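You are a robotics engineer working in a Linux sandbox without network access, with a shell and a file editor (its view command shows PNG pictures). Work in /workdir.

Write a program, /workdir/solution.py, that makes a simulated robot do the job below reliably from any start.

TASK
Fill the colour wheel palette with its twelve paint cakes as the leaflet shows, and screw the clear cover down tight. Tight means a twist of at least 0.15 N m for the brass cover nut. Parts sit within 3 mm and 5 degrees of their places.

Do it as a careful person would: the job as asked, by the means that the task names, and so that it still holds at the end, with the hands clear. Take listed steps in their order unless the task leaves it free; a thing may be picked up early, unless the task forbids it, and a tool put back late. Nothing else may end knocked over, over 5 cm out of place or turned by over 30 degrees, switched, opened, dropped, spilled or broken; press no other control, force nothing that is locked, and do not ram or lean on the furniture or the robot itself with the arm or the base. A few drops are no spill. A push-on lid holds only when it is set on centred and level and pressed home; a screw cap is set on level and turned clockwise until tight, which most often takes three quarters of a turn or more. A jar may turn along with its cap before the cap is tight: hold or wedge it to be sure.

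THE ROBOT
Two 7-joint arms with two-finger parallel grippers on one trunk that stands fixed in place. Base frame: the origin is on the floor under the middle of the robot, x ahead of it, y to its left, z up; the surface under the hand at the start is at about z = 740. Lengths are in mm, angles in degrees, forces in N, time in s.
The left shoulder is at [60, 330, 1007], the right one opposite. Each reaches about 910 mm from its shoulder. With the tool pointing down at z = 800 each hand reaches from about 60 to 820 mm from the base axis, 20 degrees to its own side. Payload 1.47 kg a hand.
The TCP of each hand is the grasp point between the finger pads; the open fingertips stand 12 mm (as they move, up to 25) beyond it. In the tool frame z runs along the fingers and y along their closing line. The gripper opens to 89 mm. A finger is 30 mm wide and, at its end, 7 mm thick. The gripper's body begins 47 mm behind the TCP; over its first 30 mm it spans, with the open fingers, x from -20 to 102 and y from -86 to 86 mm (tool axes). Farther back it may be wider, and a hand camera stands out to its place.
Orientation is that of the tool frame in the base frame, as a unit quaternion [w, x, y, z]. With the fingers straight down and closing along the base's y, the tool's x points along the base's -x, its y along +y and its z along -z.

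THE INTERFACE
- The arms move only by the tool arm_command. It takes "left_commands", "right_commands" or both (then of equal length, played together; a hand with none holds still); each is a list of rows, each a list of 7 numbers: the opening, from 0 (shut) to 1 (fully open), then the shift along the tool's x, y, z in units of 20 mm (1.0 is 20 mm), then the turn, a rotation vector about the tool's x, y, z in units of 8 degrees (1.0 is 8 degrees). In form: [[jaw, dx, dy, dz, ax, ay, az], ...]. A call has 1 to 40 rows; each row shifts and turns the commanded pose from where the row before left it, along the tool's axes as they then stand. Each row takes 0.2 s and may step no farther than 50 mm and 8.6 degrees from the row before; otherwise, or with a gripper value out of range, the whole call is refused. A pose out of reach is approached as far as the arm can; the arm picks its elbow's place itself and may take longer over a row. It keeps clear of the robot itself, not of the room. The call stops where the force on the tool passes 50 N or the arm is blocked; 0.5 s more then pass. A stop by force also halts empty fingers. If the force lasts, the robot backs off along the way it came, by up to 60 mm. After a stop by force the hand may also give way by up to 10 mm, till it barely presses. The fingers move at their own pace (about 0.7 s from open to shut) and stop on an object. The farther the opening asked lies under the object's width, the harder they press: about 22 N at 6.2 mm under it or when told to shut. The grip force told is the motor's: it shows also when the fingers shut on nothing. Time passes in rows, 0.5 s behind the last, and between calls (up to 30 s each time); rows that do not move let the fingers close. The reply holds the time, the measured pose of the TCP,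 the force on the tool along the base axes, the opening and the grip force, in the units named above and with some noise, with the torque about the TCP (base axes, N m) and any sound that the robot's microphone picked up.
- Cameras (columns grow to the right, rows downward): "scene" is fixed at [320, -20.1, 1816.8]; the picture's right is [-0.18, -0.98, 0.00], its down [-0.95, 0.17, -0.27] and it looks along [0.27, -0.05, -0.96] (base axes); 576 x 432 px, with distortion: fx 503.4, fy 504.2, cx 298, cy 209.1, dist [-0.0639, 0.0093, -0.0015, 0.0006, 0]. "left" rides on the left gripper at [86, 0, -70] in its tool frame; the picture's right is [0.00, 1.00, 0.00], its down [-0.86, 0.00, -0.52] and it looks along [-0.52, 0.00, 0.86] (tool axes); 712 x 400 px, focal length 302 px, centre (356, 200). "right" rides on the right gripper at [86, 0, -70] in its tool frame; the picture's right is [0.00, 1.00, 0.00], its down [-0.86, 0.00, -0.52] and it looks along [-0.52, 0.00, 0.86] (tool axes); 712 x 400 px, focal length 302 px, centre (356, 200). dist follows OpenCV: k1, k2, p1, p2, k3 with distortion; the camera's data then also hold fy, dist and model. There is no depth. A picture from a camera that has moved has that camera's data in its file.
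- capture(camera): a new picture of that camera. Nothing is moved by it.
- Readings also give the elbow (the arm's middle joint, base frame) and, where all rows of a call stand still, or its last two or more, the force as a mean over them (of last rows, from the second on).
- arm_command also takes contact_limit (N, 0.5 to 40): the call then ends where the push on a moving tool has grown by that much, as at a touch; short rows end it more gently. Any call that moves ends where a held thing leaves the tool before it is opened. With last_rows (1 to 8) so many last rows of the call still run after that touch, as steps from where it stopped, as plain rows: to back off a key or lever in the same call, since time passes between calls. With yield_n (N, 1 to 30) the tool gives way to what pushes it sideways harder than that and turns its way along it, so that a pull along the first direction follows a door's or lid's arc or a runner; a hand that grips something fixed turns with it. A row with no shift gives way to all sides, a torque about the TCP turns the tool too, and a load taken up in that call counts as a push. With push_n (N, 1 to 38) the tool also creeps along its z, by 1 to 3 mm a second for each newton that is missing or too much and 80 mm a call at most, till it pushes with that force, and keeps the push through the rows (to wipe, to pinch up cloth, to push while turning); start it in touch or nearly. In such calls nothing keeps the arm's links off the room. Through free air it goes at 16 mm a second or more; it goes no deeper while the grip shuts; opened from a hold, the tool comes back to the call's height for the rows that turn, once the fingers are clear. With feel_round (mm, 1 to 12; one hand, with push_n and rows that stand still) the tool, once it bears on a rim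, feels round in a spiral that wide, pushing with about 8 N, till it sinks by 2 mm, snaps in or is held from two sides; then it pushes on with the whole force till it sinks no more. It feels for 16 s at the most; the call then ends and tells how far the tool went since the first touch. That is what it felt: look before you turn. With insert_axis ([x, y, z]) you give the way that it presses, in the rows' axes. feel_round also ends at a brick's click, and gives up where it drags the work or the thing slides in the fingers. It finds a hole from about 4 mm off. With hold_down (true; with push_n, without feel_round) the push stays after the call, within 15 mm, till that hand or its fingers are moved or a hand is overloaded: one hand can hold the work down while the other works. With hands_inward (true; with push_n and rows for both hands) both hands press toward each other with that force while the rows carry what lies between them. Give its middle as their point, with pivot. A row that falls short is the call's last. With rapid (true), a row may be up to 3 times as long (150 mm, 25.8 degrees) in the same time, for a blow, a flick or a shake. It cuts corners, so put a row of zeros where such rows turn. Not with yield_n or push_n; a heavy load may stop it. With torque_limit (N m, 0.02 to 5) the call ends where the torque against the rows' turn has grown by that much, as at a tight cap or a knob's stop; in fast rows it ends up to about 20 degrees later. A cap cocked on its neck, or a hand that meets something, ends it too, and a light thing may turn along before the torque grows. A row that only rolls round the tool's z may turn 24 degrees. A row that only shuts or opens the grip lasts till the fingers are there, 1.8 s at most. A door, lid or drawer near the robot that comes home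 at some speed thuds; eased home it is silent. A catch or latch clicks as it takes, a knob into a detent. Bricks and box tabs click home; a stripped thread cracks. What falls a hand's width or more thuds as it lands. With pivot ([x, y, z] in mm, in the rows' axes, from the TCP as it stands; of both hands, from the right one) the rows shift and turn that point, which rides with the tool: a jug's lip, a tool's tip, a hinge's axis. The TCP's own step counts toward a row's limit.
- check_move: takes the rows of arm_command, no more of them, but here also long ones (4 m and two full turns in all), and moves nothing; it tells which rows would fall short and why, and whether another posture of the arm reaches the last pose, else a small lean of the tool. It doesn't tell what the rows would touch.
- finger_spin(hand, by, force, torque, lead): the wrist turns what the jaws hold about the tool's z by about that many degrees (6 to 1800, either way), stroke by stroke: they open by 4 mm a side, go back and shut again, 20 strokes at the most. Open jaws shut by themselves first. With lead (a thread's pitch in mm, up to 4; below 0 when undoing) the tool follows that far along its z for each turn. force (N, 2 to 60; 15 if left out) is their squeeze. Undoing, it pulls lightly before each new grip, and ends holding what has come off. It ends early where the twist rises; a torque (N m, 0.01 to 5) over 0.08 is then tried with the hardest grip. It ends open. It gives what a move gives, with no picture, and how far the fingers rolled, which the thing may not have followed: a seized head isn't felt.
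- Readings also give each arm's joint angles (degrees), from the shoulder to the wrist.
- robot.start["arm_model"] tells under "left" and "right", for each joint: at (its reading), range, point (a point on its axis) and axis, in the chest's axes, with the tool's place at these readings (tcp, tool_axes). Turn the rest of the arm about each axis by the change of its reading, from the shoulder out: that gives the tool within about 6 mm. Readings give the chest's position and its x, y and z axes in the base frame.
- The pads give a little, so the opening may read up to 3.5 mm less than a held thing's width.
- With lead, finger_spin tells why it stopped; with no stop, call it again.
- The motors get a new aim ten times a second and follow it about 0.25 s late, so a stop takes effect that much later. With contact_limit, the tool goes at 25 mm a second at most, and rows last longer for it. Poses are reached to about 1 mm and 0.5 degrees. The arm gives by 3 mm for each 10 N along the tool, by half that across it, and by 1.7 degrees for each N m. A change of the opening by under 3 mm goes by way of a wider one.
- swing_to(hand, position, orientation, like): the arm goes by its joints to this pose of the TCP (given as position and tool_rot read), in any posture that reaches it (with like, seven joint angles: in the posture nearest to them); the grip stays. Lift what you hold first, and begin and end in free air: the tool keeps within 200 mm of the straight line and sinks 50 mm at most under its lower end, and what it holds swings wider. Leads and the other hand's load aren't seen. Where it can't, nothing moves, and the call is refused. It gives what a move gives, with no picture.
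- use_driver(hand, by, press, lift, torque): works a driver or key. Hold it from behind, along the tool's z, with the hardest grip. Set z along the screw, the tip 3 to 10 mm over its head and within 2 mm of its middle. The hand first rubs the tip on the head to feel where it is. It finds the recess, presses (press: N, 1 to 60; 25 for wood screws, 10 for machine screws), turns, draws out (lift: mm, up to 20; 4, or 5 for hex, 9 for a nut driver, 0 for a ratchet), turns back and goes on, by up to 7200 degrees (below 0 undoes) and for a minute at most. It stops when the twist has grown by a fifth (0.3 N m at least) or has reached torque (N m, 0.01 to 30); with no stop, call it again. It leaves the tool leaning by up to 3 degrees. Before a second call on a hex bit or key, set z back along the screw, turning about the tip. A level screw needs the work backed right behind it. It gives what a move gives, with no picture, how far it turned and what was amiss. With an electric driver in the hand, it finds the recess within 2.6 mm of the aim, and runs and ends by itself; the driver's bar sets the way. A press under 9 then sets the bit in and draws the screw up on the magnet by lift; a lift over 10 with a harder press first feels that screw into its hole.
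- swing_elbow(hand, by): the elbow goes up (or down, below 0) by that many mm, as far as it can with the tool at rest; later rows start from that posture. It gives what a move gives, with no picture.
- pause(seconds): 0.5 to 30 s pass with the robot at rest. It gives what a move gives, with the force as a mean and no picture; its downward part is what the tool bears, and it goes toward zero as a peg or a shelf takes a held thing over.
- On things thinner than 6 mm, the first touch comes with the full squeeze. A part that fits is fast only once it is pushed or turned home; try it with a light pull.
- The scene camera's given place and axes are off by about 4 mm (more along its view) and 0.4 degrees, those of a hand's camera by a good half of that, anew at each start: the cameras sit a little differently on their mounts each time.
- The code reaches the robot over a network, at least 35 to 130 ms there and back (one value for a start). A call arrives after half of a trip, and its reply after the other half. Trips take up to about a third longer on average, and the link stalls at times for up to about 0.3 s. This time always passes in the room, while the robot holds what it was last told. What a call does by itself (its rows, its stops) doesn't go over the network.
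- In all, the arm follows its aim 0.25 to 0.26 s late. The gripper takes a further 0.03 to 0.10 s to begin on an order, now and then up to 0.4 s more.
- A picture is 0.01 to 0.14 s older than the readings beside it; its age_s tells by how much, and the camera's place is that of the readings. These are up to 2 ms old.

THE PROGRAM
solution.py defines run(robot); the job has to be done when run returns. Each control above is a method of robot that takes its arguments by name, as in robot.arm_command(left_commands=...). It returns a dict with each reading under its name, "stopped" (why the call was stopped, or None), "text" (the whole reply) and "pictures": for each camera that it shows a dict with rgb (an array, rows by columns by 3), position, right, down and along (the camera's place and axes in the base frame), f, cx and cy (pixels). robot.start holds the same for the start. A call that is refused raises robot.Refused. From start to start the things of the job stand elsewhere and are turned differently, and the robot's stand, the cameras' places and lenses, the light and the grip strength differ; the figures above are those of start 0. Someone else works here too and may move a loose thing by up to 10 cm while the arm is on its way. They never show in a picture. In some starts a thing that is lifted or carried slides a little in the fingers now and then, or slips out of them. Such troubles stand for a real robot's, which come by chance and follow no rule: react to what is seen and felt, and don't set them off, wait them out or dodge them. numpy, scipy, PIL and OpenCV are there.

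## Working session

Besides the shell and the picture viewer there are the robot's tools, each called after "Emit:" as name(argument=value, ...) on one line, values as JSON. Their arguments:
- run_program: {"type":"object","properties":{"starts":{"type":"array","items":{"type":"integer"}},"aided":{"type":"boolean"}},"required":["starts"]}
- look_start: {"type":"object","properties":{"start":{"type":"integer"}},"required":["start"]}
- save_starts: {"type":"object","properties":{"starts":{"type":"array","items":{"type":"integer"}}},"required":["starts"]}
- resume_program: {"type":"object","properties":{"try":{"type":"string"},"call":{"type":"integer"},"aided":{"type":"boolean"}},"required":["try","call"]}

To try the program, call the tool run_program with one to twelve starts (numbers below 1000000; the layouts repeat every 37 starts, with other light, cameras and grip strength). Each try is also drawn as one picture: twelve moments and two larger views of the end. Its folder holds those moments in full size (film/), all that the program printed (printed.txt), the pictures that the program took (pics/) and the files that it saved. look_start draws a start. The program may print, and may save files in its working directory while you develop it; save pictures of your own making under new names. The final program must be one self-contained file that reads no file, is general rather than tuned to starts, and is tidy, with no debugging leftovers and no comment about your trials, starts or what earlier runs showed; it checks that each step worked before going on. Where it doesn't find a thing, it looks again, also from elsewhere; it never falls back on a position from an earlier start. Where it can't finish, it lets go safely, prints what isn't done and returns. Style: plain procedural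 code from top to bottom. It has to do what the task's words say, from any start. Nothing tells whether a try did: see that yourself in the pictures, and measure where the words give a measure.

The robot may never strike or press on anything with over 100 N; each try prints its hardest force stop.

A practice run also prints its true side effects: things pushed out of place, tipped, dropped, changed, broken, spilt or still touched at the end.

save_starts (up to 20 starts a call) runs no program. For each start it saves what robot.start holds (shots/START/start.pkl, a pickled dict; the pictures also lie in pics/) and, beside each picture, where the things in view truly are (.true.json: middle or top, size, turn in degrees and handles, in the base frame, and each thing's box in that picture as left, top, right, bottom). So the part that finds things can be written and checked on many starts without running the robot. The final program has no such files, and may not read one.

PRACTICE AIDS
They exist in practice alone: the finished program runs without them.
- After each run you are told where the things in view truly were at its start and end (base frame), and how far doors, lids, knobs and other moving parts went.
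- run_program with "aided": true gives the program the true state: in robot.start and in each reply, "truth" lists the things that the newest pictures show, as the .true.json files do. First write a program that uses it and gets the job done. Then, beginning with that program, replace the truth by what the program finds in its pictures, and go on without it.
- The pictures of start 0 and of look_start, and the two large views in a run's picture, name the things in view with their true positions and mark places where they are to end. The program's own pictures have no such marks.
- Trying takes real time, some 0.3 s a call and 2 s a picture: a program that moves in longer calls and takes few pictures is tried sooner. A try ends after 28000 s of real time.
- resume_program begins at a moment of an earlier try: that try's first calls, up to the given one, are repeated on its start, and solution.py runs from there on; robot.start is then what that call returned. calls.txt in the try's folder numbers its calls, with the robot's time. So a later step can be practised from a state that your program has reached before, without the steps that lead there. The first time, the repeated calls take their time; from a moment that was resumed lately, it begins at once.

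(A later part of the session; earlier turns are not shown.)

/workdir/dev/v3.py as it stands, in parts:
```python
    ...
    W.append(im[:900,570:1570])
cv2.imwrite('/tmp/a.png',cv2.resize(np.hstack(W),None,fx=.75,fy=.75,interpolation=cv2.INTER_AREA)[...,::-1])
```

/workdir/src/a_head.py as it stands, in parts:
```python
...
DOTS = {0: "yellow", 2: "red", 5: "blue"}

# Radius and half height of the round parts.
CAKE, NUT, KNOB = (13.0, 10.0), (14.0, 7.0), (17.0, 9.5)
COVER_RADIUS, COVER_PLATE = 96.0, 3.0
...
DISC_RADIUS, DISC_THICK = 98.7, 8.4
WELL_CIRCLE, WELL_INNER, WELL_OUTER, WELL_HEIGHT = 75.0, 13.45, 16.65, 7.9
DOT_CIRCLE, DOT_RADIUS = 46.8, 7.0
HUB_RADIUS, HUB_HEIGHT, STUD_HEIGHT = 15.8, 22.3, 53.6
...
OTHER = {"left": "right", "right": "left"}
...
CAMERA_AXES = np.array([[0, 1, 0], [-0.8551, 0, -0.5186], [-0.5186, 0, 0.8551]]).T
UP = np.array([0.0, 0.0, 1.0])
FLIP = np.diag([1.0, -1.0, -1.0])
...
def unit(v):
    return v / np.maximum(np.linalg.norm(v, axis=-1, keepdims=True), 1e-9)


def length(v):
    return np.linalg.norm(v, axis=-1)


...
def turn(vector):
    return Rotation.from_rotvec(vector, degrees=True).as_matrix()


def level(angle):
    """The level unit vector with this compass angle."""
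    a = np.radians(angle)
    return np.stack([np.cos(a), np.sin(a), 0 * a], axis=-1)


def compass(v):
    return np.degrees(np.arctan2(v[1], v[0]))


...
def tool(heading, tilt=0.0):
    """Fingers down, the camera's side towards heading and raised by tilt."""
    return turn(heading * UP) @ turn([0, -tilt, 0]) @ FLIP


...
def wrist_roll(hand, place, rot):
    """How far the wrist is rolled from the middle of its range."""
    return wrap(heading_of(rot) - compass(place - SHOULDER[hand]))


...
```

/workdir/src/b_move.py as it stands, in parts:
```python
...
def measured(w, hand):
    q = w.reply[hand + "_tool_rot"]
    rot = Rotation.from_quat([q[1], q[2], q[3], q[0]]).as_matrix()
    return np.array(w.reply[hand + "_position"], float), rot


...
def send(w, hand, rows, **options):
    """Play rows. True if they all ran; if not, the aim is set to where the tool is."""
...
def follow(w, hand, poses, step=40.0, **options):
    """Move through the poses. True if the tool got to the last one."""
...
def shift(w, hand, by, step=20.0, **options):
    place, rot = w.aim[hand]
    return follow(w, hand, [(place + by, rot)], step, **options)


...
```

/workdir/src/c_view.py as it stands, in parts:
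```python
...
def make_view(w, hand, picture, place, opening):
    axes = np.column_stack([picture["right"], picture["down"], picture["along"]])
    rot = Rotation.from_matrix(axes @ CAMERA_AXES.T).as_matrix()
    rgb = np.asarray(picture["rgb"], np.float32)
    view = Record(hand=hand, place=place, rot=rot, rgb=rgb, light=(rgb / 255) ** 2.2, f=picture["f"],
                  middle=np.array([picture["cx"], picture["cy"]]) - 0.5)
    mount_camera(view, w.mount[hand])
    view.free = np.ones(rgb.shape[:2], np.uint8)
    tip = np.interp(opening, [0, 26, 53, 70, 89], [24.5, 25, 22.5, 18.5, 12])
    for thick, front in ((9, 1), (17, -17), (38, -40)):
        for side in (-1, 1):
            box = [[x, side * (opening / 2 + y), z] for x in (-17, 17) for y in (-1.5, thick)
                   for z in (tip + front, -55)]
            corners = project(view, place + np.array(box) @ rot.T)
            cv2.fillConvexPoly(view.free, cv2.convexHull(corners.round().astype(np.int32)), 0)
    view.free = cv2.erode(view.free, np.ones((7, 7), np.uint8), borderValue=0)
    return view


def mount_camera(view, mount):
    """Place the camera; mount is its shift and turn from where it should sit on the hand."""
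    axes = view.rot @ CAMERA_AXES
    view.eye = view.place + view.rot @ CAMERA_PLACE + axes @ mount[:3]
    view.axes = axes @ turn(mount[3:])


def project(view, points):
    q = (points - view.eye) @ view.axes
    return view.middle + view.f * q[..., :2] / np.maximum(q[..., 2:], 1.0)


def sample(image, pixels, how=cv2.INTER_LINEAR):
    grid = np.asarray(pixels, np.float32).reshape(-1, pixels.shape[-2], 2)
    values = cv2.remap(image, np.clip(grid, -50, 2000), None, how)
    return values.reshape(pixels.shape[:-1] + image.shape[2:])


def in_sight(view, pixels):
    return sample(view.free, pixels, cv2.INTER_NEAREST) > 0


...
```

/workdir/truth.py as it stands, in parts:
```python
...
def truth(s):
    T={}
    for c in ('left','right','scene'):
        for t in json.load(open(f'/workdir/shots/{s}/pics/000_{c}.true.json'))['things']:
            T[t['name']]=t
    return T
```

```bash
cd /workdir; python -c "
import pickle,numpy as np
from scipy.spatial.transform import Rotation
exec(open('src/a_head.py').read())
for s in (29,9,11,18):
    d=pickle.load(open(f'runs/011_start{s}/log.pkl','rb'))
    for e in d['log']:
        if e['hand']=='left' or (s==11 and e['tag'] not in ('survey','calib')): print(s,e['tag'],e['hand'],e['place'].round(),'roll',round(wrist_roll(e['hand'],*e['aim'])),'z',e['aim'][1][:,2].round(2),np.round(e['J']),np.round(e['elbow']))
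"; grep -n -i "stopped\|block" runs/011_start29/calls.txt runs/011_start11/calls.txt | cut -c1-400; tail -3 runs/011_start29/calls.txt | cut -c1-300
```

```text
29 survey left [406. 220. 979.] roll 18 z [ 0.26  0.   -0.97] [ -5. -35.  23. 149.  11.  50.  10.] [ -69.  299. 1274.]
29 survey left [563. 220. 964.] roll 12 z [ 0.52  0.   -0.86] [-19.  -8.  32. 138.  -8.  20.  21.] [  71.  303. 1303.]
29 survey left [683. 221. 965.] roll 10 z [ 0.52  0.   -0.86] [-18.  16.  31. 111. -29.  27.  32.] [ 184.  346. 1276.]
29 red left [603. 185. 813.] roll 105 z [-0. -0. -1.] [-16.  34.  36. 105. -26.  50. 122.] [ 260.  356. 1227.]
29 black left [494. 265. 810.] roll 9 z [-0. -0. -1.] [  8.   9.   1. 135.  -0.  36.   9.] [ 160.  316. 1287.]
29 grey left [738. 162. 813.] roll -46 z [ 0.07 -0.12 -0.99] [  6.  52.  10.  68.  -3.  55. -46.] [ 320.  290. 1148.]
29 calib left [354. -33. 886.] roll 0 z [ 0.44 -0.55 -0.71] [  32.   -1.   20.  136.  176.   -0. -176.] [  87.  291. 1301.]
29 calib left [308. -54. 872.] roll -144 z [ 0.35 -0.14 -0.93] [  56.   -2.    4.  142.  -31.   26. -115.] [  78.  295. 1301.]
9 survey left [405. 219. 980.] roll 18 z [ 0.26  0.   -0.97] [ 13. -33.   7. 149.  -2.  50.  20.] [ -52.  346. 1281.]
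9 survey left [562. 220. 964.] roll 12 z [ 0.52  0.   -0.86] [  3.  -7.   9. 138. -17.  20.  27.] [  73.  320. 1304.]
9 survey left [682. 220. 964.] roll 10 z [ 0.52  0.   -0.86] [  3.  14.   8. 112. -18.  24.  25.] [ 182.  315. 1280.]
9 calib left [ 418. -156.  890.] roll 0 z [ 0.42 -0.57 -0.71] [  15.   23.   33.  117. -107.    3.   93.] [ 204.  261. 1258.]
9 calib left [ 374. -175.  874.] roll -145 z [ 0.34 -0.15 -0.93] [  2.  48.  74. 108. -75.  62. -97.] [ 283.  272. 1190.]
11 survey left [404. 220. 981.] roll 18 z [ 0.26  0.   -0.97] [ 10. -33.   9. 149.   0.  50.  18.] [ -55.  344. 1279.]
11 survey left [562. 222. 964.] roll 12 z [ 0.52  0.   -0.86] [  0.  -8.  12. 138. -15.  20.  26.] [  72.  319. 1304.]
11 survey left [680. 218. 964.] roll 10 z [ 0.52  0.   -0.86] [ -0.  14.  12. 112. -20.  25.  26.] [ 180.  323. 1280.]
11 cover right [ 649. -417.  817.] roll -51 z [ 0.  0. -1.] [-15.  34.   8.  96.  -6.  50.  55.] [ 260. -374. 1223.]
11 yellow right [330. 212. 914.] roll -54 z [ 0.04  0.07 -1.  ] [ 34.  30.  36.  93. -20.  59.  67.] [ 193. -201. 1241.]
11 pink right [433.  73. 811.] roll -47 z [ 0.14  0.   -0.99] [ 53.  24.  -5. 115.  -7.  37.  55.] [ 162. -203. 1252.]
11 teal right [ 424. -102.  807.] roll -32 z [ 0.28  0.   -0.96] [ 44.   4. -12. 147. -28.  17.  58.] [ 119. -288. 1295.]
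11 grey right [384. -97. 809.] roll -56 z [-0. -0. -1.] [ 45.   3.  -9. 143.   0.  34.  56.] [ 115. -291. 1297.]
11 white right [702. -70. 820.] roll -32 z [-0. -0. -1.] [ 29.  56. -12.  58.  11.  67.  28.] [ 303. -210. 1132.]
11 nut right [ 497. -288.  815.] roll -55 z [-0. -0. -1.] [ 34.  10. -28. 135.   8.  37.  50.] [ 150. -296. 1288.]
11 red left [590. 238. 812.] roll 100 z [-0. -0. -1.] [ -2.  25.  13. 111.  -7.  45. 105.] [ 233.  322. 1250.]
11 brown left [529. 236. 813.] roll 101 z [-0. -0. -1.] [ -2.  16.  13. 125.  -4.  40. 105.] [ 188.  324. 1273.]
11 black left [736. 219. 817.] roll 40 z [-0. -0. -1.] [ -1.  56.  18.  60. -16.  67.  47.] [ 329.  318. 1134.]
11 calib left [519. -66. 894.] roll 0 z [ 0.53 -0.46 -0.71] [  20.   21.   13.  115. -109.   -3.  101.] [ 198.  269. 1261.]
11 calib left [480. -96. 878.] roll -145 z [ 0.37 -0.07 -0.93] [-11.  51.  77. 107. -77.  64. -97.] [ 298.  326. 1184.]
18 survey left [406. 220. 980.] roll 18 z [ 0.26  0.   -0.97] [  7. -33.  12. 149.   2.  49.  17.] [ -59.  333. 1278.]
18 survey left [563. 218. 964.] roll 12 z [ 0.52  0.   -0.86] [ -4.  -7.  17. 138. -14.  20.  26.] [  73.  315. 1301.]
18 survey left [683. 218. 964.] roll 10 z [ 0.52  0.   -0.86] [ -4.  14.  16. 112. -21.  25.  27.] [ 183.  326. 1278.]
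18 purple left [ 430. -168.  808.] roll -127 z [-0. -0. -1.] [  33.   42.   27.   88.  -22.   55. -114.] [ 243.  183. 1192.]
18 grey left [752. 215. 807.] roll 99 z [ 0.04 -0.13 -0.99] [ 18.  57. -19.  60.  26.  63.  86.] [ 324.  266. 1128.]
18 calib left [ 566. -100.  891.] roll 0 z [ 0.54 -0.46 -0.71] [ 40.  26.  -5. 117. -33. -10.  30.] [ 200.  222. 1245.]
18 calib left [ 526. -129.  875.] roll -146 z [ 0.37 -0.07 -0.93] [   3.   47.   60.   94.  -68.   58. -104.] [ 288.  273. 1186.]
74 114.0 s arm_command
75 115.1 s pause
76 115.1 s capture
```

```bash
cd /workdir; sed -n 48,70p runs/011_start29/calls.txt | tr '\n' ';'; cat > dev/t1.py <<'E'
def run(robot):
    w=Record(robot=robot,reply=robot.pause(seconds=0.5),aim={},jaw={'left':.75,'right':1.0},mount={h:np.zeros(6) for h in OTHER},leaflet_foot=780.,things={})
    for h in OTHER: w.aim[h]=measured(w,h)
    def P(t): print(t,measured(w,'left')[0].round(),np.round(w.reply['left_joint angles']),np.round(w.reply['left_elbow']),w.reply['clock'],w.reply['stopped'])
    P('start')
    shift(w,'left',[0,0,50]); P('up')
    for k in range(4):
        send(w,'left',[[.75,0,0,0,0,0,3]]); P('roll')
    for k in range(1):
        send(w,'left',[[.75,0,0,0,0,0,-3]]*4); P('roll back')
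    r=robot.swing_elbow(hand='left',by=60); w.reply=r; P('elbow'); print(r['text'][:200])
    w.aim['left']=measured(w,'left')
    follow(w,'left',[(np.array([493,265,862.]),tool(0))]); P('moved')
    r=robot.swing_elbow(hand='left',by=60); w.reply=r; P('elbow'); print(r['text'][:200])
    follow(w,'left',[(np.array([400,330,862.]),tool(-120))]); P('moved')
    r=robot.swing_elbow(hand='left',by=60); w.reply=r; P('elbow'); print(r['text'][:200])
    follow(w,'left',[(np.array([400,330,862.]),tool(120))]); P('moved')
    follow(w,'left',[(np.array([400,330,862.]),tool(-120))]); P('moved')
    follow(w,'left',[(np.array([560,300,862.]),tool(120))]); P('moved')
    follow(w,'left',[(np.array([560,300,862.]),tool(-120))]); P('moved')
E
cat src/a_head.py src/b_move.py dev/t1.py > solution.py
```

```text
48 70.4 s pause;49 70.4 s capture;50 74.6 s arm_command;51 75.6 s pause;52 75.7 s capture;53 79.2 s arm_command;54 80.3 s pause;55 80.3 s capture;56 82.6 s arm_command;57 85.9 s arm_command;58 87.0 s pause;59 87.0 s capture;60 90.9 s arm_command;61 92.0 s arm_command;62 94.1 s swing_to;63 95.6 s arm_command;64 96.7 s pause;65 96.7 s capture;66 100.3 s arm_command;67 101.3 s pause;68 101.3 s capture;69 105.9 s arm_command;70 106.9 s pause;
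```

Emit:
resume_program(try="011_start29", call=59, aided=true)

```text
start 29: the program ran to its end; ended at 133 s after 16 calls; force stops 0; side effects: none; picture: runs/012_start29/film.png
truly, at the start (base frame, mm): colour wheel palette middle [396.0, -89.0, 777.0], turned -104.0 degrees; yellow paint cake middle [567.0, 70.0, 759.0], turned -62.0 degrees; orange paint cake middle [645.0, 81.0, 759.0], turned 75.0 degrees; red paint cake middle [604.0, 186.0, 754.0], turned 83.0 degrees; pink paint cake middle [715.0, 82.0, 759.0], turned -95.0 degrees; purple paint cake middle [527.0, 120.0, 759.0], turned -15.0 degrees; blue paint cake middle [582.0, -128.0, 759.0], turned -44.0 degrees; teal paint cake middle [362.0, 121.0, 750.0], turned -131.0 degrees; green paint cake middle [760.0, 86.0, 759.0], turned 34.0 degrees; brown paint cake middle [748.0, -12.0, 759.0], turned 32.0 degrees; black paint cake middle [493.0, 265.0, 750.0], turned -8.0 degrees; grey paint cake middle [742.0, 154.0, 759.0], turned 98.0 degrees; white paint cake middle [732.0, -225.0, 759.0], turned -108.0 degrees; clear palette cover middle [610.0, -476.0, 758.0], turned 11.0 degrees; brass cover nut middle [361.0, -250.0, 747.0], turned -102.0 degrees; paint project board middle [610.0, -165.0, 744.0], turned -90.0 degrees
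truly, at the end (base frame, mm): colour wheel palette middle [396.0, -89.0, 777.0], turned -104.0 degrees; yellow paint cake middle [567.0, 70.0, 759.0], turned -62.0 degrees; orange paint cake middle [645.0, 81.0, 759.0], turned 75.0 degrees; red paint cake middle [668.0, 210.0, 750.0], turned -157.0 degrees; pink paint cake middle [715.0, 82.0, 759.0], turned -95.0 degrees; purple paint cake middle [527.0, 120.0, 759.0], turned -15.0 degrees; blue paint cake middle [582.0, -128.0, 759.0], turned -44.0 degrees; teal paint cake middle [362.0, 121.0, 750.0], turned -131.0 degrees; green paint cake middle [760.0, 86.0, 759.0], turned 34.0 degrees; brown paint cake middle [748.0, -12.0, 759.0], turned 32.0 degrees; black paint cake middle [493.0, 265.0, 750.0], turned -8.0 degrees; grey paint cake middle [742.0, 154.0, 759.0], turned 98.0 degrees; white paint cake middle [732.0, -225.0, 759.0], turned -108.0 degrees; clear palette cover middle [610.0, -476.0, 758.0], turned 11.0 degrees; brass cover nut middle [361.0, -250.0, 747.0], turned -102.0 degrees; paint project board middle [610.0, -165.0, 744.0], turned -90.0 degrees
start [603. 185. 812.] [-16.  34.  36. 105. -25.  50. 122.] [ 261.  356. 1224.] 90.5 None
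up [603. 186. 863.] [-18.  29.  38. 103. -21.  56. 119.] [ 238.  354. 1244.] 91.7 None
roll [604. 186. 863.] [-22.  31.  43. 102. -25.  57.  97.] [ 244.  366. 1238.] 92.5 None
roll [604. 186. 863.] [-24.  32.  46. 102. -27.  57.  75.] [ 246.  372. 1233.] 93.4 None
roll [605. 184. 865.] [-28.  35.  52. 101. -31.  59.  53.] [ 252.  384. 1228.] 94.4 None
roll [605. 180. 869.] [-26.  33.  50. 102. -30.  58.  42.] [ 246.  377. 1234.] 96.1 stopped in row 1 (left hand): the arm was blocked (forearm on something outside); the commanded pose is now the measured one
roll back [605. 180. 869.] [-13.  27.  33. 102. -18.  55. 131.] [ 234.  341. 1248.] 97.5 None
elbow [605. 180. 868.] [ -2.  25.  21. 103. -11.  54. 126.] [ 228.  319. 1251.] 98.5 None
clock: 98.5
left_position: [604.8, 179.6, 868.5]
left_tool_rot: [0.003, 0.62, 0.785, 0.006]
left_ft_force: [-0.2, -0.1, 0.7]
left_torque: [0.01, 0.01, -0.02]
left_finger_gap: 66.9
left_finger_force: 0
moved [493. 265. 861.] [-23.   3.  31. 133.  -2.  44.  10.] [ 126.  331. 1300.] 101.9 None
elbow [494. 265. 861.] [-23.   3.  31. 133.  -3.  44.  11.] [ 126.  331. 1300.] 102.7 None
clock: 102.7
left_position: [493.5, 265.1, 861.1]
left_tool_rot: [-0.002, 1.0, 0.001, 0.003]
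left_ft_force: [0.3, 0.3, -0.1]
left_torque: [0.01, -0.01, 0.0]
left_finger_gap: 66.9
left_finger_force: 0.
moved [399. 330. 862.] [ -17.  -17.   17.  152.    7.   43. -126.] [  31.  306. 1302.] 106.6 None
elbow [399. 330. 862.] [ -17.  -17.   17.  152.    7.   43. -126.] [  31.  306. 1302.] 107.5 None
clock: 107.5
left_position: [399.4, 330.3, 861.6]
left_tool_rot: [0.003, -0.499, 0.866, -0.002]
left_ft_force: [0.4, 0.3, 0.4]
left_torque: [0.0, 0.02, -0.03]
left_finger_gap: 66.9
left_finger_force: 
moved [400. 330. 861.] [-56. -27.  57. 151.  30.  49.  97.] [  34.  216. 1282.] 114.4 None
moved [400. 330. 861.] [ -16.  -16.   16.  152.    6.   44. -125.] [  32.  305. 1301.] 121.3 None
moved [561. 301. 862.] [-17.  14.  21. 118.  -7.  48. 128.] [ 180.  346. 1278.] 128.3 None
moved [560. 298. 862.] [-35.  17.  41. 119. -15.  49. -11.] [ 180.  377. 1276.] 133.0 stopped in row 21 (left hand): the arm was blocked (forearm on something outside); the commanded pose is now the measured one
```

```bash
cd /workdir; cat > dev/data.py <<'E'
import pickle,glob,sys,time,numpy as np,cv2
np.set_printoptions(precision=2,suppress=True,linewidth=170)
for f in sorted(glob.glob('/workdir/src/[a-f]*.py')): exec(compile(open(f).read(),f,'exec'))
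RUNS={int(p.split('start')[1].split('/')[0]):p for p in sorted(glob.glob('/workdir/runs/01[013]_start*/log.pkl'))}
def key(n): return n.split()[0] if 'cake' in n else 'nut' if 'nut' in n else 'cover' if 'cover' in n else 'palette' if 'palette' in n else 'board' if 'board' in n else 'leaflet'
def tr(e): return {key(t['name']):t for t in e['truth']}
def load(s):
    d=pickle.load(open(RUNS[s],'rb'))
    w=Record(mount={h:np.zeros(6) for h in OTHER},things={},seated={})
    V=[]
    for e in d['log']:
        v=make_view(w,e['hand'],e['pic'],e['place'],e['gap']); v.tag=e['tag']; v.truth=tr(e); V.append(v)
    T={}
    for v in V[::-1]: T.update(v.truth)
    return w,V,T
def crop(v,p,r=45,z=3,img=None):
    u=project(v,np.array(p,float))
    im=cv2.getRectSubPix((v.rgb if img is None else img).astype(np.uint8),(2*r,2*r),(float(u[0]),float(u[1])))
    return cv2.resize(im,None,fx=z,fy=z,interpolation=cv2.INTER_CUBIC),u
def sheet(ims,cols,out='/tmp/a.png'):
    h=max(i.shape[0] for i in ims);ww=max(i.shape[1] for i in ims)
    W=np.zeros((h*((len(ims)+cols-1)//cols),ww*cols,3),np.uint8)
    for k,i in enumerate(ims): W[k//cols*h:k//cols*h+i.shape[0],k%cols*ww:k%cols*ww+i.shape[1]]=i
    cv2.imwrite(out,W[...,::-1])
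def label(im,t): cv2.putText(im,t,(2,12),0,.42,(255,0,255),1); return im
E
cat > /tmp/x.py <<'E'
exec(open('/workdir/dev/data.py').read())
ims=[]
for s in RUNS:
    w,V,T=load(s)
    for v in V:
        if v.tag in v.truth and v.tag!='cover' and (v.truth[v.tag]['tilt']>5 or v.tag in('grey','nut') or (v.tag in ('white','black') and s%3==0)):
            ims.append(label(crop(v,v.truth[v.tag]['centre'],45,2)[0],f"{s} {v.tag} {v.truth[v.tag]['tilt']}"))
print(len(ims));sheet(ims,9)
E
python /tmp/x.py
```

```text
44
```

View /tmp/a.png

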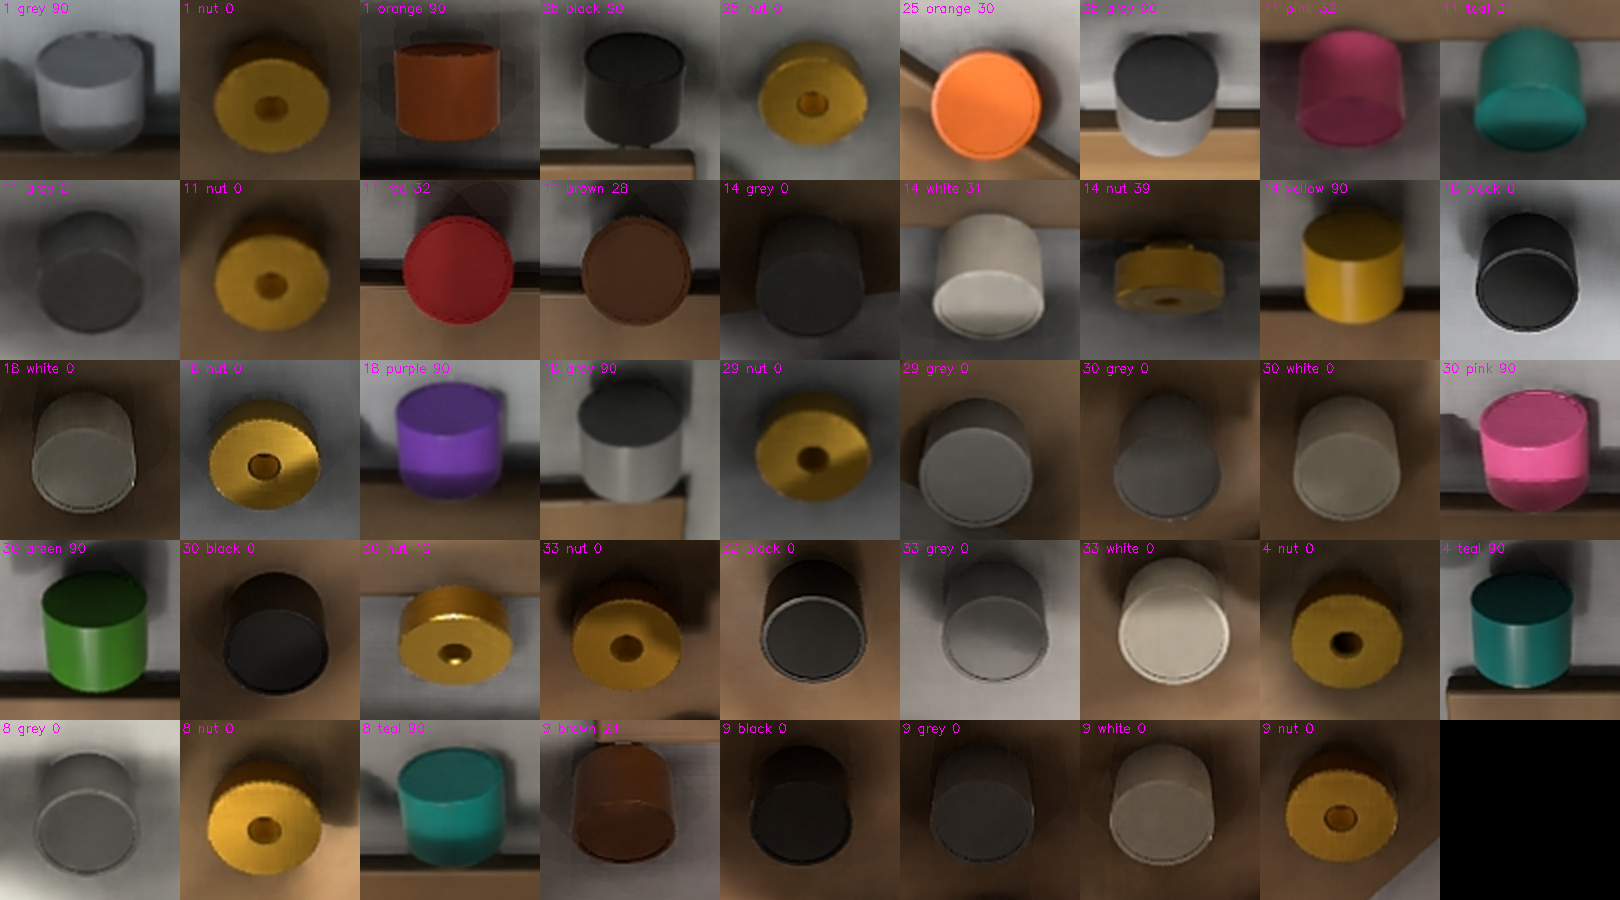

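```bash
cd /workdir; cat > src/d_fit.py <<'E'
# ---------------------------------------------------------------- fitting shapes to edges
# An outline has a row for each of its points: the point, the step along the edge, and which
# side is brighter (1 the outer, -1 the inner, 0 either). A pose has a centre and a rot.

def pose(centre, rot):
    return Record(centre=np.array(centre, float), rot=rot)


def circle(centre, radius, count, brighter=0):
    out = level(np.arange(count) * 360.0 / count)
    along = np.cross(UP, out) * radius * 2 * np.pi / count
    return np.column_stack([centre + radius * out, along, np.full(count, brighter)])


def line(start, end, count):
    t = (np.arange(count)[:, None] + 0.5) / count
    return np.column_stack([start + t * (end - start), 0 * t + (end - start) / count, 0 * t])


def drum(size):
    """The outline that a round part shows to an eye."""
    radius, half, foot = size

    def outline(eye):
        parts = []
        for height, sign in ((half, 1), (foot - half, -1)):
            rim = circle(height * UP, radius, 28)
            parts.append(rim[(rim[:, :2] @ eye[:2] > radius ** 2) | (sign * (eye[2] - height) > 0)])
        if length(eye[:2]) > radius:
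            for side in (-1, 1):
                out = radius * level(compass(eye) + side * np.degrees(np.arccos(radius / length(eye[:2]))))
                parts.append(line(out + (foot - half) * UP, out + half * UP, 6))
        return np.vstack(parts)
    return outline


def well_centre(index):
    """Middle of a well's rim in the palette's axes, whose x points at the yellow dot."""
    return WELL_CIRCLE * level(-30.0 * index) + WELL_HEIGHT * UP


def palette_outline(wells, dots=DOTS):
    parts = [circle(0 * UP, DISC_RADIUS, 96), circle(HUB_HEIGHT * UP, HUB_RADIUS, 20)]
    parts += [circle(DOT_CIRCLE * level(-30.0 * i), DOT_RADIUS, 16, 1) for i in dots]
    for i in wells:
        parts += [circle(well_centre(i), WELL_INNER, 20, 1), circle(well_centre(i), WELL_OUTER, 20, -1)]
    return lambda eye: np.vstack(parts)


def placed(shape, at, view):
    """Points, steps and bright sides of a shape at a pose, as a view sees it."""
    rows = shape((view.eye - at.centre) @ at.rot)
    return at.centre + rows[:, :3] @ at.rot.T, rows[:, 3:6] @ at.rot.T, rows[:, 6]


def edge_maps(view):
    """For eight directions, how clearly each pixel lies on a sharp edge, from 0 to 255."""
    if view.edges is None:
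        tone = cv2.GaussianBlur(np.log(view.rgb + 12) @ TONES, (0, 0), 0.7)
        dx, dy = (cv2.Sobel(tone, -1, a, 1 - a) / 8 for a in (1, 0))
        xx, xy, yy = (dx * dx).sum(2), (dx * dy).sum(2), (dy * dy).sum(2)
        across = [np.sqrt(np.abs(c * c * xx + 2 * c * s * xy + s * s * yy))
                  for c, s, _ in level(22.5 * np.arange(8)).tolist()]
        maps = []
        for k in range(8):
            dx, dy = np.round(3 * level(22.5 * k)[:2]).astype(int)
            beside = np.minimum(np.roll(across[k], (dy, dx), (0, 1)), np.roll(across[k], (-dy, -dx), (0, 1)))
            sharp = np.maximum(across[k] - 0.7 * across[k - 4] - 0.7 * beside - 0.003, 0)
            maps.append(cv2.dilate((255 * sharp / (sharp + 0.015)).astype(np.uint8), np.ones((3, 3))))
        view.edges = np.array(maps)
    return view.edges


def evidence(view, shape, at, shifts):
    """For each shift of a pose: the length of outline that the picture bears out, and that in sight."""
    points, steps, _ = placed(shape, at, view)
    q = ((points - view.eye) @ view.axes + (shifts @ view.axes)[:, None]).astype(np.float32)
    slant = q[..., :2] / np.maximum(q[..., 2:], 1.0)
    steps = (steps @ view.axes).astype(np.float32)
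    dx, dy = steps[:, 0] - slant[..., 0] * steps[:, 2], steps[:, 1] - slant[..., 1] * steps[:, 2]
    direction = (np.arctan2(dx, -dy) * (8 / np.pi) + 8.5).astype(int) % 8
    column, row = (np.clip(view.middle[k] + 0.5 + view.f * slant[..., k], 0, view.free.shape[1 - k] - 1)
                   .astype(int) for k in (0, 1))
    seen = np.hypot(dx, dy) * view.free[row, column]
    return (edge_maps(view)[direction, row, column] * seen).sum(1) / 255, seen.sum(1)


def find_edges(view, pixels, normals, brighter, reach):
    """Offset along each normal to the clearest edge nearby, and how strong that edge is."""
    steps = np.arange(-reach - 1.5, reach + 1.6, 0.5)
    lines = pixels[:, None] + normals[:, None] * steps[:, None]
    aside = normals[:, None, ::-1] * [1, -1]
    profile = sum(sample(view.light, lines + k * aside, cv2.INTER_CUBIC) for k in (-1, 0, 1)) / 3
    profile = profile / (np.abs(profile).mean(1, keepdims=True) + 0.004)
    slope = (profile[:, 4:] - profile[:, :-4]) @ TONES
    strength = length(slope) * (brighter[:, None] * slope[..., 0] >= 0)
    before, here, after = strength[:, :-2], strength[:, 1:-1], strength[:, 2:]
    offsets = steps[3:-3] + 0.25 * (before - after) / np.minimum(before - 2 * here + after, -1e-6)
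    peaks = here * ((here > before) & (here > after))
    best = (peaks / (1 + (offsets / reach) ** 2)).argmax(1)
    rows = np.arange(len(pixels))
    return offsets[rows, best], peaks[rows, best] * in_sight(view, pixels[None])[0]


def edge_equations(view, shape, at, reach):
    """Misfit of the outline in pixels, its weights, and its slopes by the pose and by the mount."""
    points, steps, brighter = placed(shape, at, view)
    pixels = project(view, points)
    along = (project(view, points + 0.1 * steps) - pixels) * 10
    normals = unit(along)[:, ::-1] * [-1, 1]
    misfit, strength = find_edges(view, pixels, normals, brighter, reach)
    misfit = np.clip(misfit, -reach, reach)
    weight = np.minimum(strength / 0.15, 1.0) ** 2 * np.minimum(length(along) / 3, 1.0)
    q = (points - view.eye) @ view.axes
    depth = np.maximum(q[:, 2:], 1.0)
    slope = np.hstack([normals, -(normals * q[:, :2]).sum(1, keepdims=True) / depth]) * view.f / depth
    by_mount = -np.hstack([slope, np.radians(np.cross(q, slope))])
    slope = slope @ view.axes.T
    by_pose = np.hstack([slope, np.radians(np.cross(points - at.centre, slope))])
    return misfit, weight, np.hstack([by_pose, by_mount]), in_sight(view, pixels[None])[0]


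def fit(views, shape, start, spread, reaches, axes=np.eye(3), mount=None):
    """Adjust a pose to the edges; spread is its leeway in mm and degrees along axes. A mount that
    is given is adjusted too. The result's support is the share of the outline in sight that fits."""
    basis = np.kron(np.eye(4), np.eye(3))
    basis[:3, :3] = basis[3:6, 3:6] = axes
    leeway = np.concatenate([spread, [1e-4] * 6 if mount is None else [4.0] * 3 + [0.5] * 3])
    stiffness = np.diag(1 / leeway ** 2)
    at, change = start, np.zeros(12)
    for reach in reaches:
        misfit, weight, slopes, seen = (np.concatenate(part) for part in
                                        zip(*[edge_equations(v, shape, at, reach) for v in views]))
        slopes, step = slopes @ basis, np.zeros(12)
        for scale in (0.5 * reach, 0.3 * reach, 0.2 * reach):
            trust = slopes.T * weight / (1 + ((misfit - slopes @ step) / scale) ** 2) / scale ** 2 / 4
            step = np.linalg.solve(trust @ slopes + stiffness, trust @ misfit - stiffness @ change)
        change += step
        at = pose(start.centre + axes @ change[:3], turn(axes @ change[3:6]) @ start.rot)
        if mount is not None:
            mount += step[6:]
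            for view in views:
                mount_camera(view, mount)
    close = np.abs(misfit - slopes @ step) < 0.8
    at.support = (close & (weight > 0.1)).sum() / max(seen.sum(), 20)
    return at


E
python - <<'E'
s=open('/workdir/src/a_head.py').read()
s=s.replace('''# Radius and half height of the round parts.
CAKE, NUT, KNOB = (13.0, 10.0), (14.0, 7.0), (17.0, 9.5)''','''# The round parts: radius, half height, and the height of a narrower foot.
CAKE, NUT, KNOB = (13.0, 10.0, 0.0), (14.0, 7.0, 4.0), (17.0, 9.5, 3.0)''')
s=s.replace('''UP = np.array''','''TONES = np.array([[0.33, 0.7, -0.4], [0.34, -0.7, -0.4], [0.33, 0.0, 0.8]], np.float32)
UP = np.array''')
open('/workdir/src/a_head.py','w').write(s)
s=open('/workdir/src/c_view.py').read()
s=s.replace('''middle=np.array([picture["cx"], picture["cy"]]) - 0.5)''','''middle=np.array([picture["cx"], picture["cy"]]) - 0.5, edges=None)''')
s=s.replace('''def mount_camera(''','''def halved(view):
    """The same view at half the size, for searching near things."""
    small = Record(**vars(view))
    small.rgb = cv2.resize(view.rgb, None, fx=0.5, fy=0.5, interpolation=cv2.INTER_AREA)
    small.light = (small.rgb / 255) ** 2.2
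    small.free = view.free[::2, ::2] & view.free[1::2, 1::2]
    small.f, small.middle, small.edges = view.f / 2, view.middle / 2 - 0.25, None
    return small


def mount_camera(''')
open('/workdir/src/c_view.py','w').write(s)
E
cat > /tmp/x.py <<'E'
exec(open('/workdir/dev/data.py').read())
ims=[]
for s,i in ((1,7),(8,1),(11,7),(14,6)):
    w,V,T=load(s)
    v=V[i];t=time.time();E=edge_maps(v);print(time.time()-t)
    im=v.rgb.astype(np.uint8).copy(); im[v.free==0,0]=255
    ims+=[im,np.repeat(E.max(0)[...,None],3,2)]
sheet(ims,2)
E
python /tmp/x.py
```

```text
0.0749521255493164
0.07168269157409668
0.053186655044555664
0.054303884506225586
```

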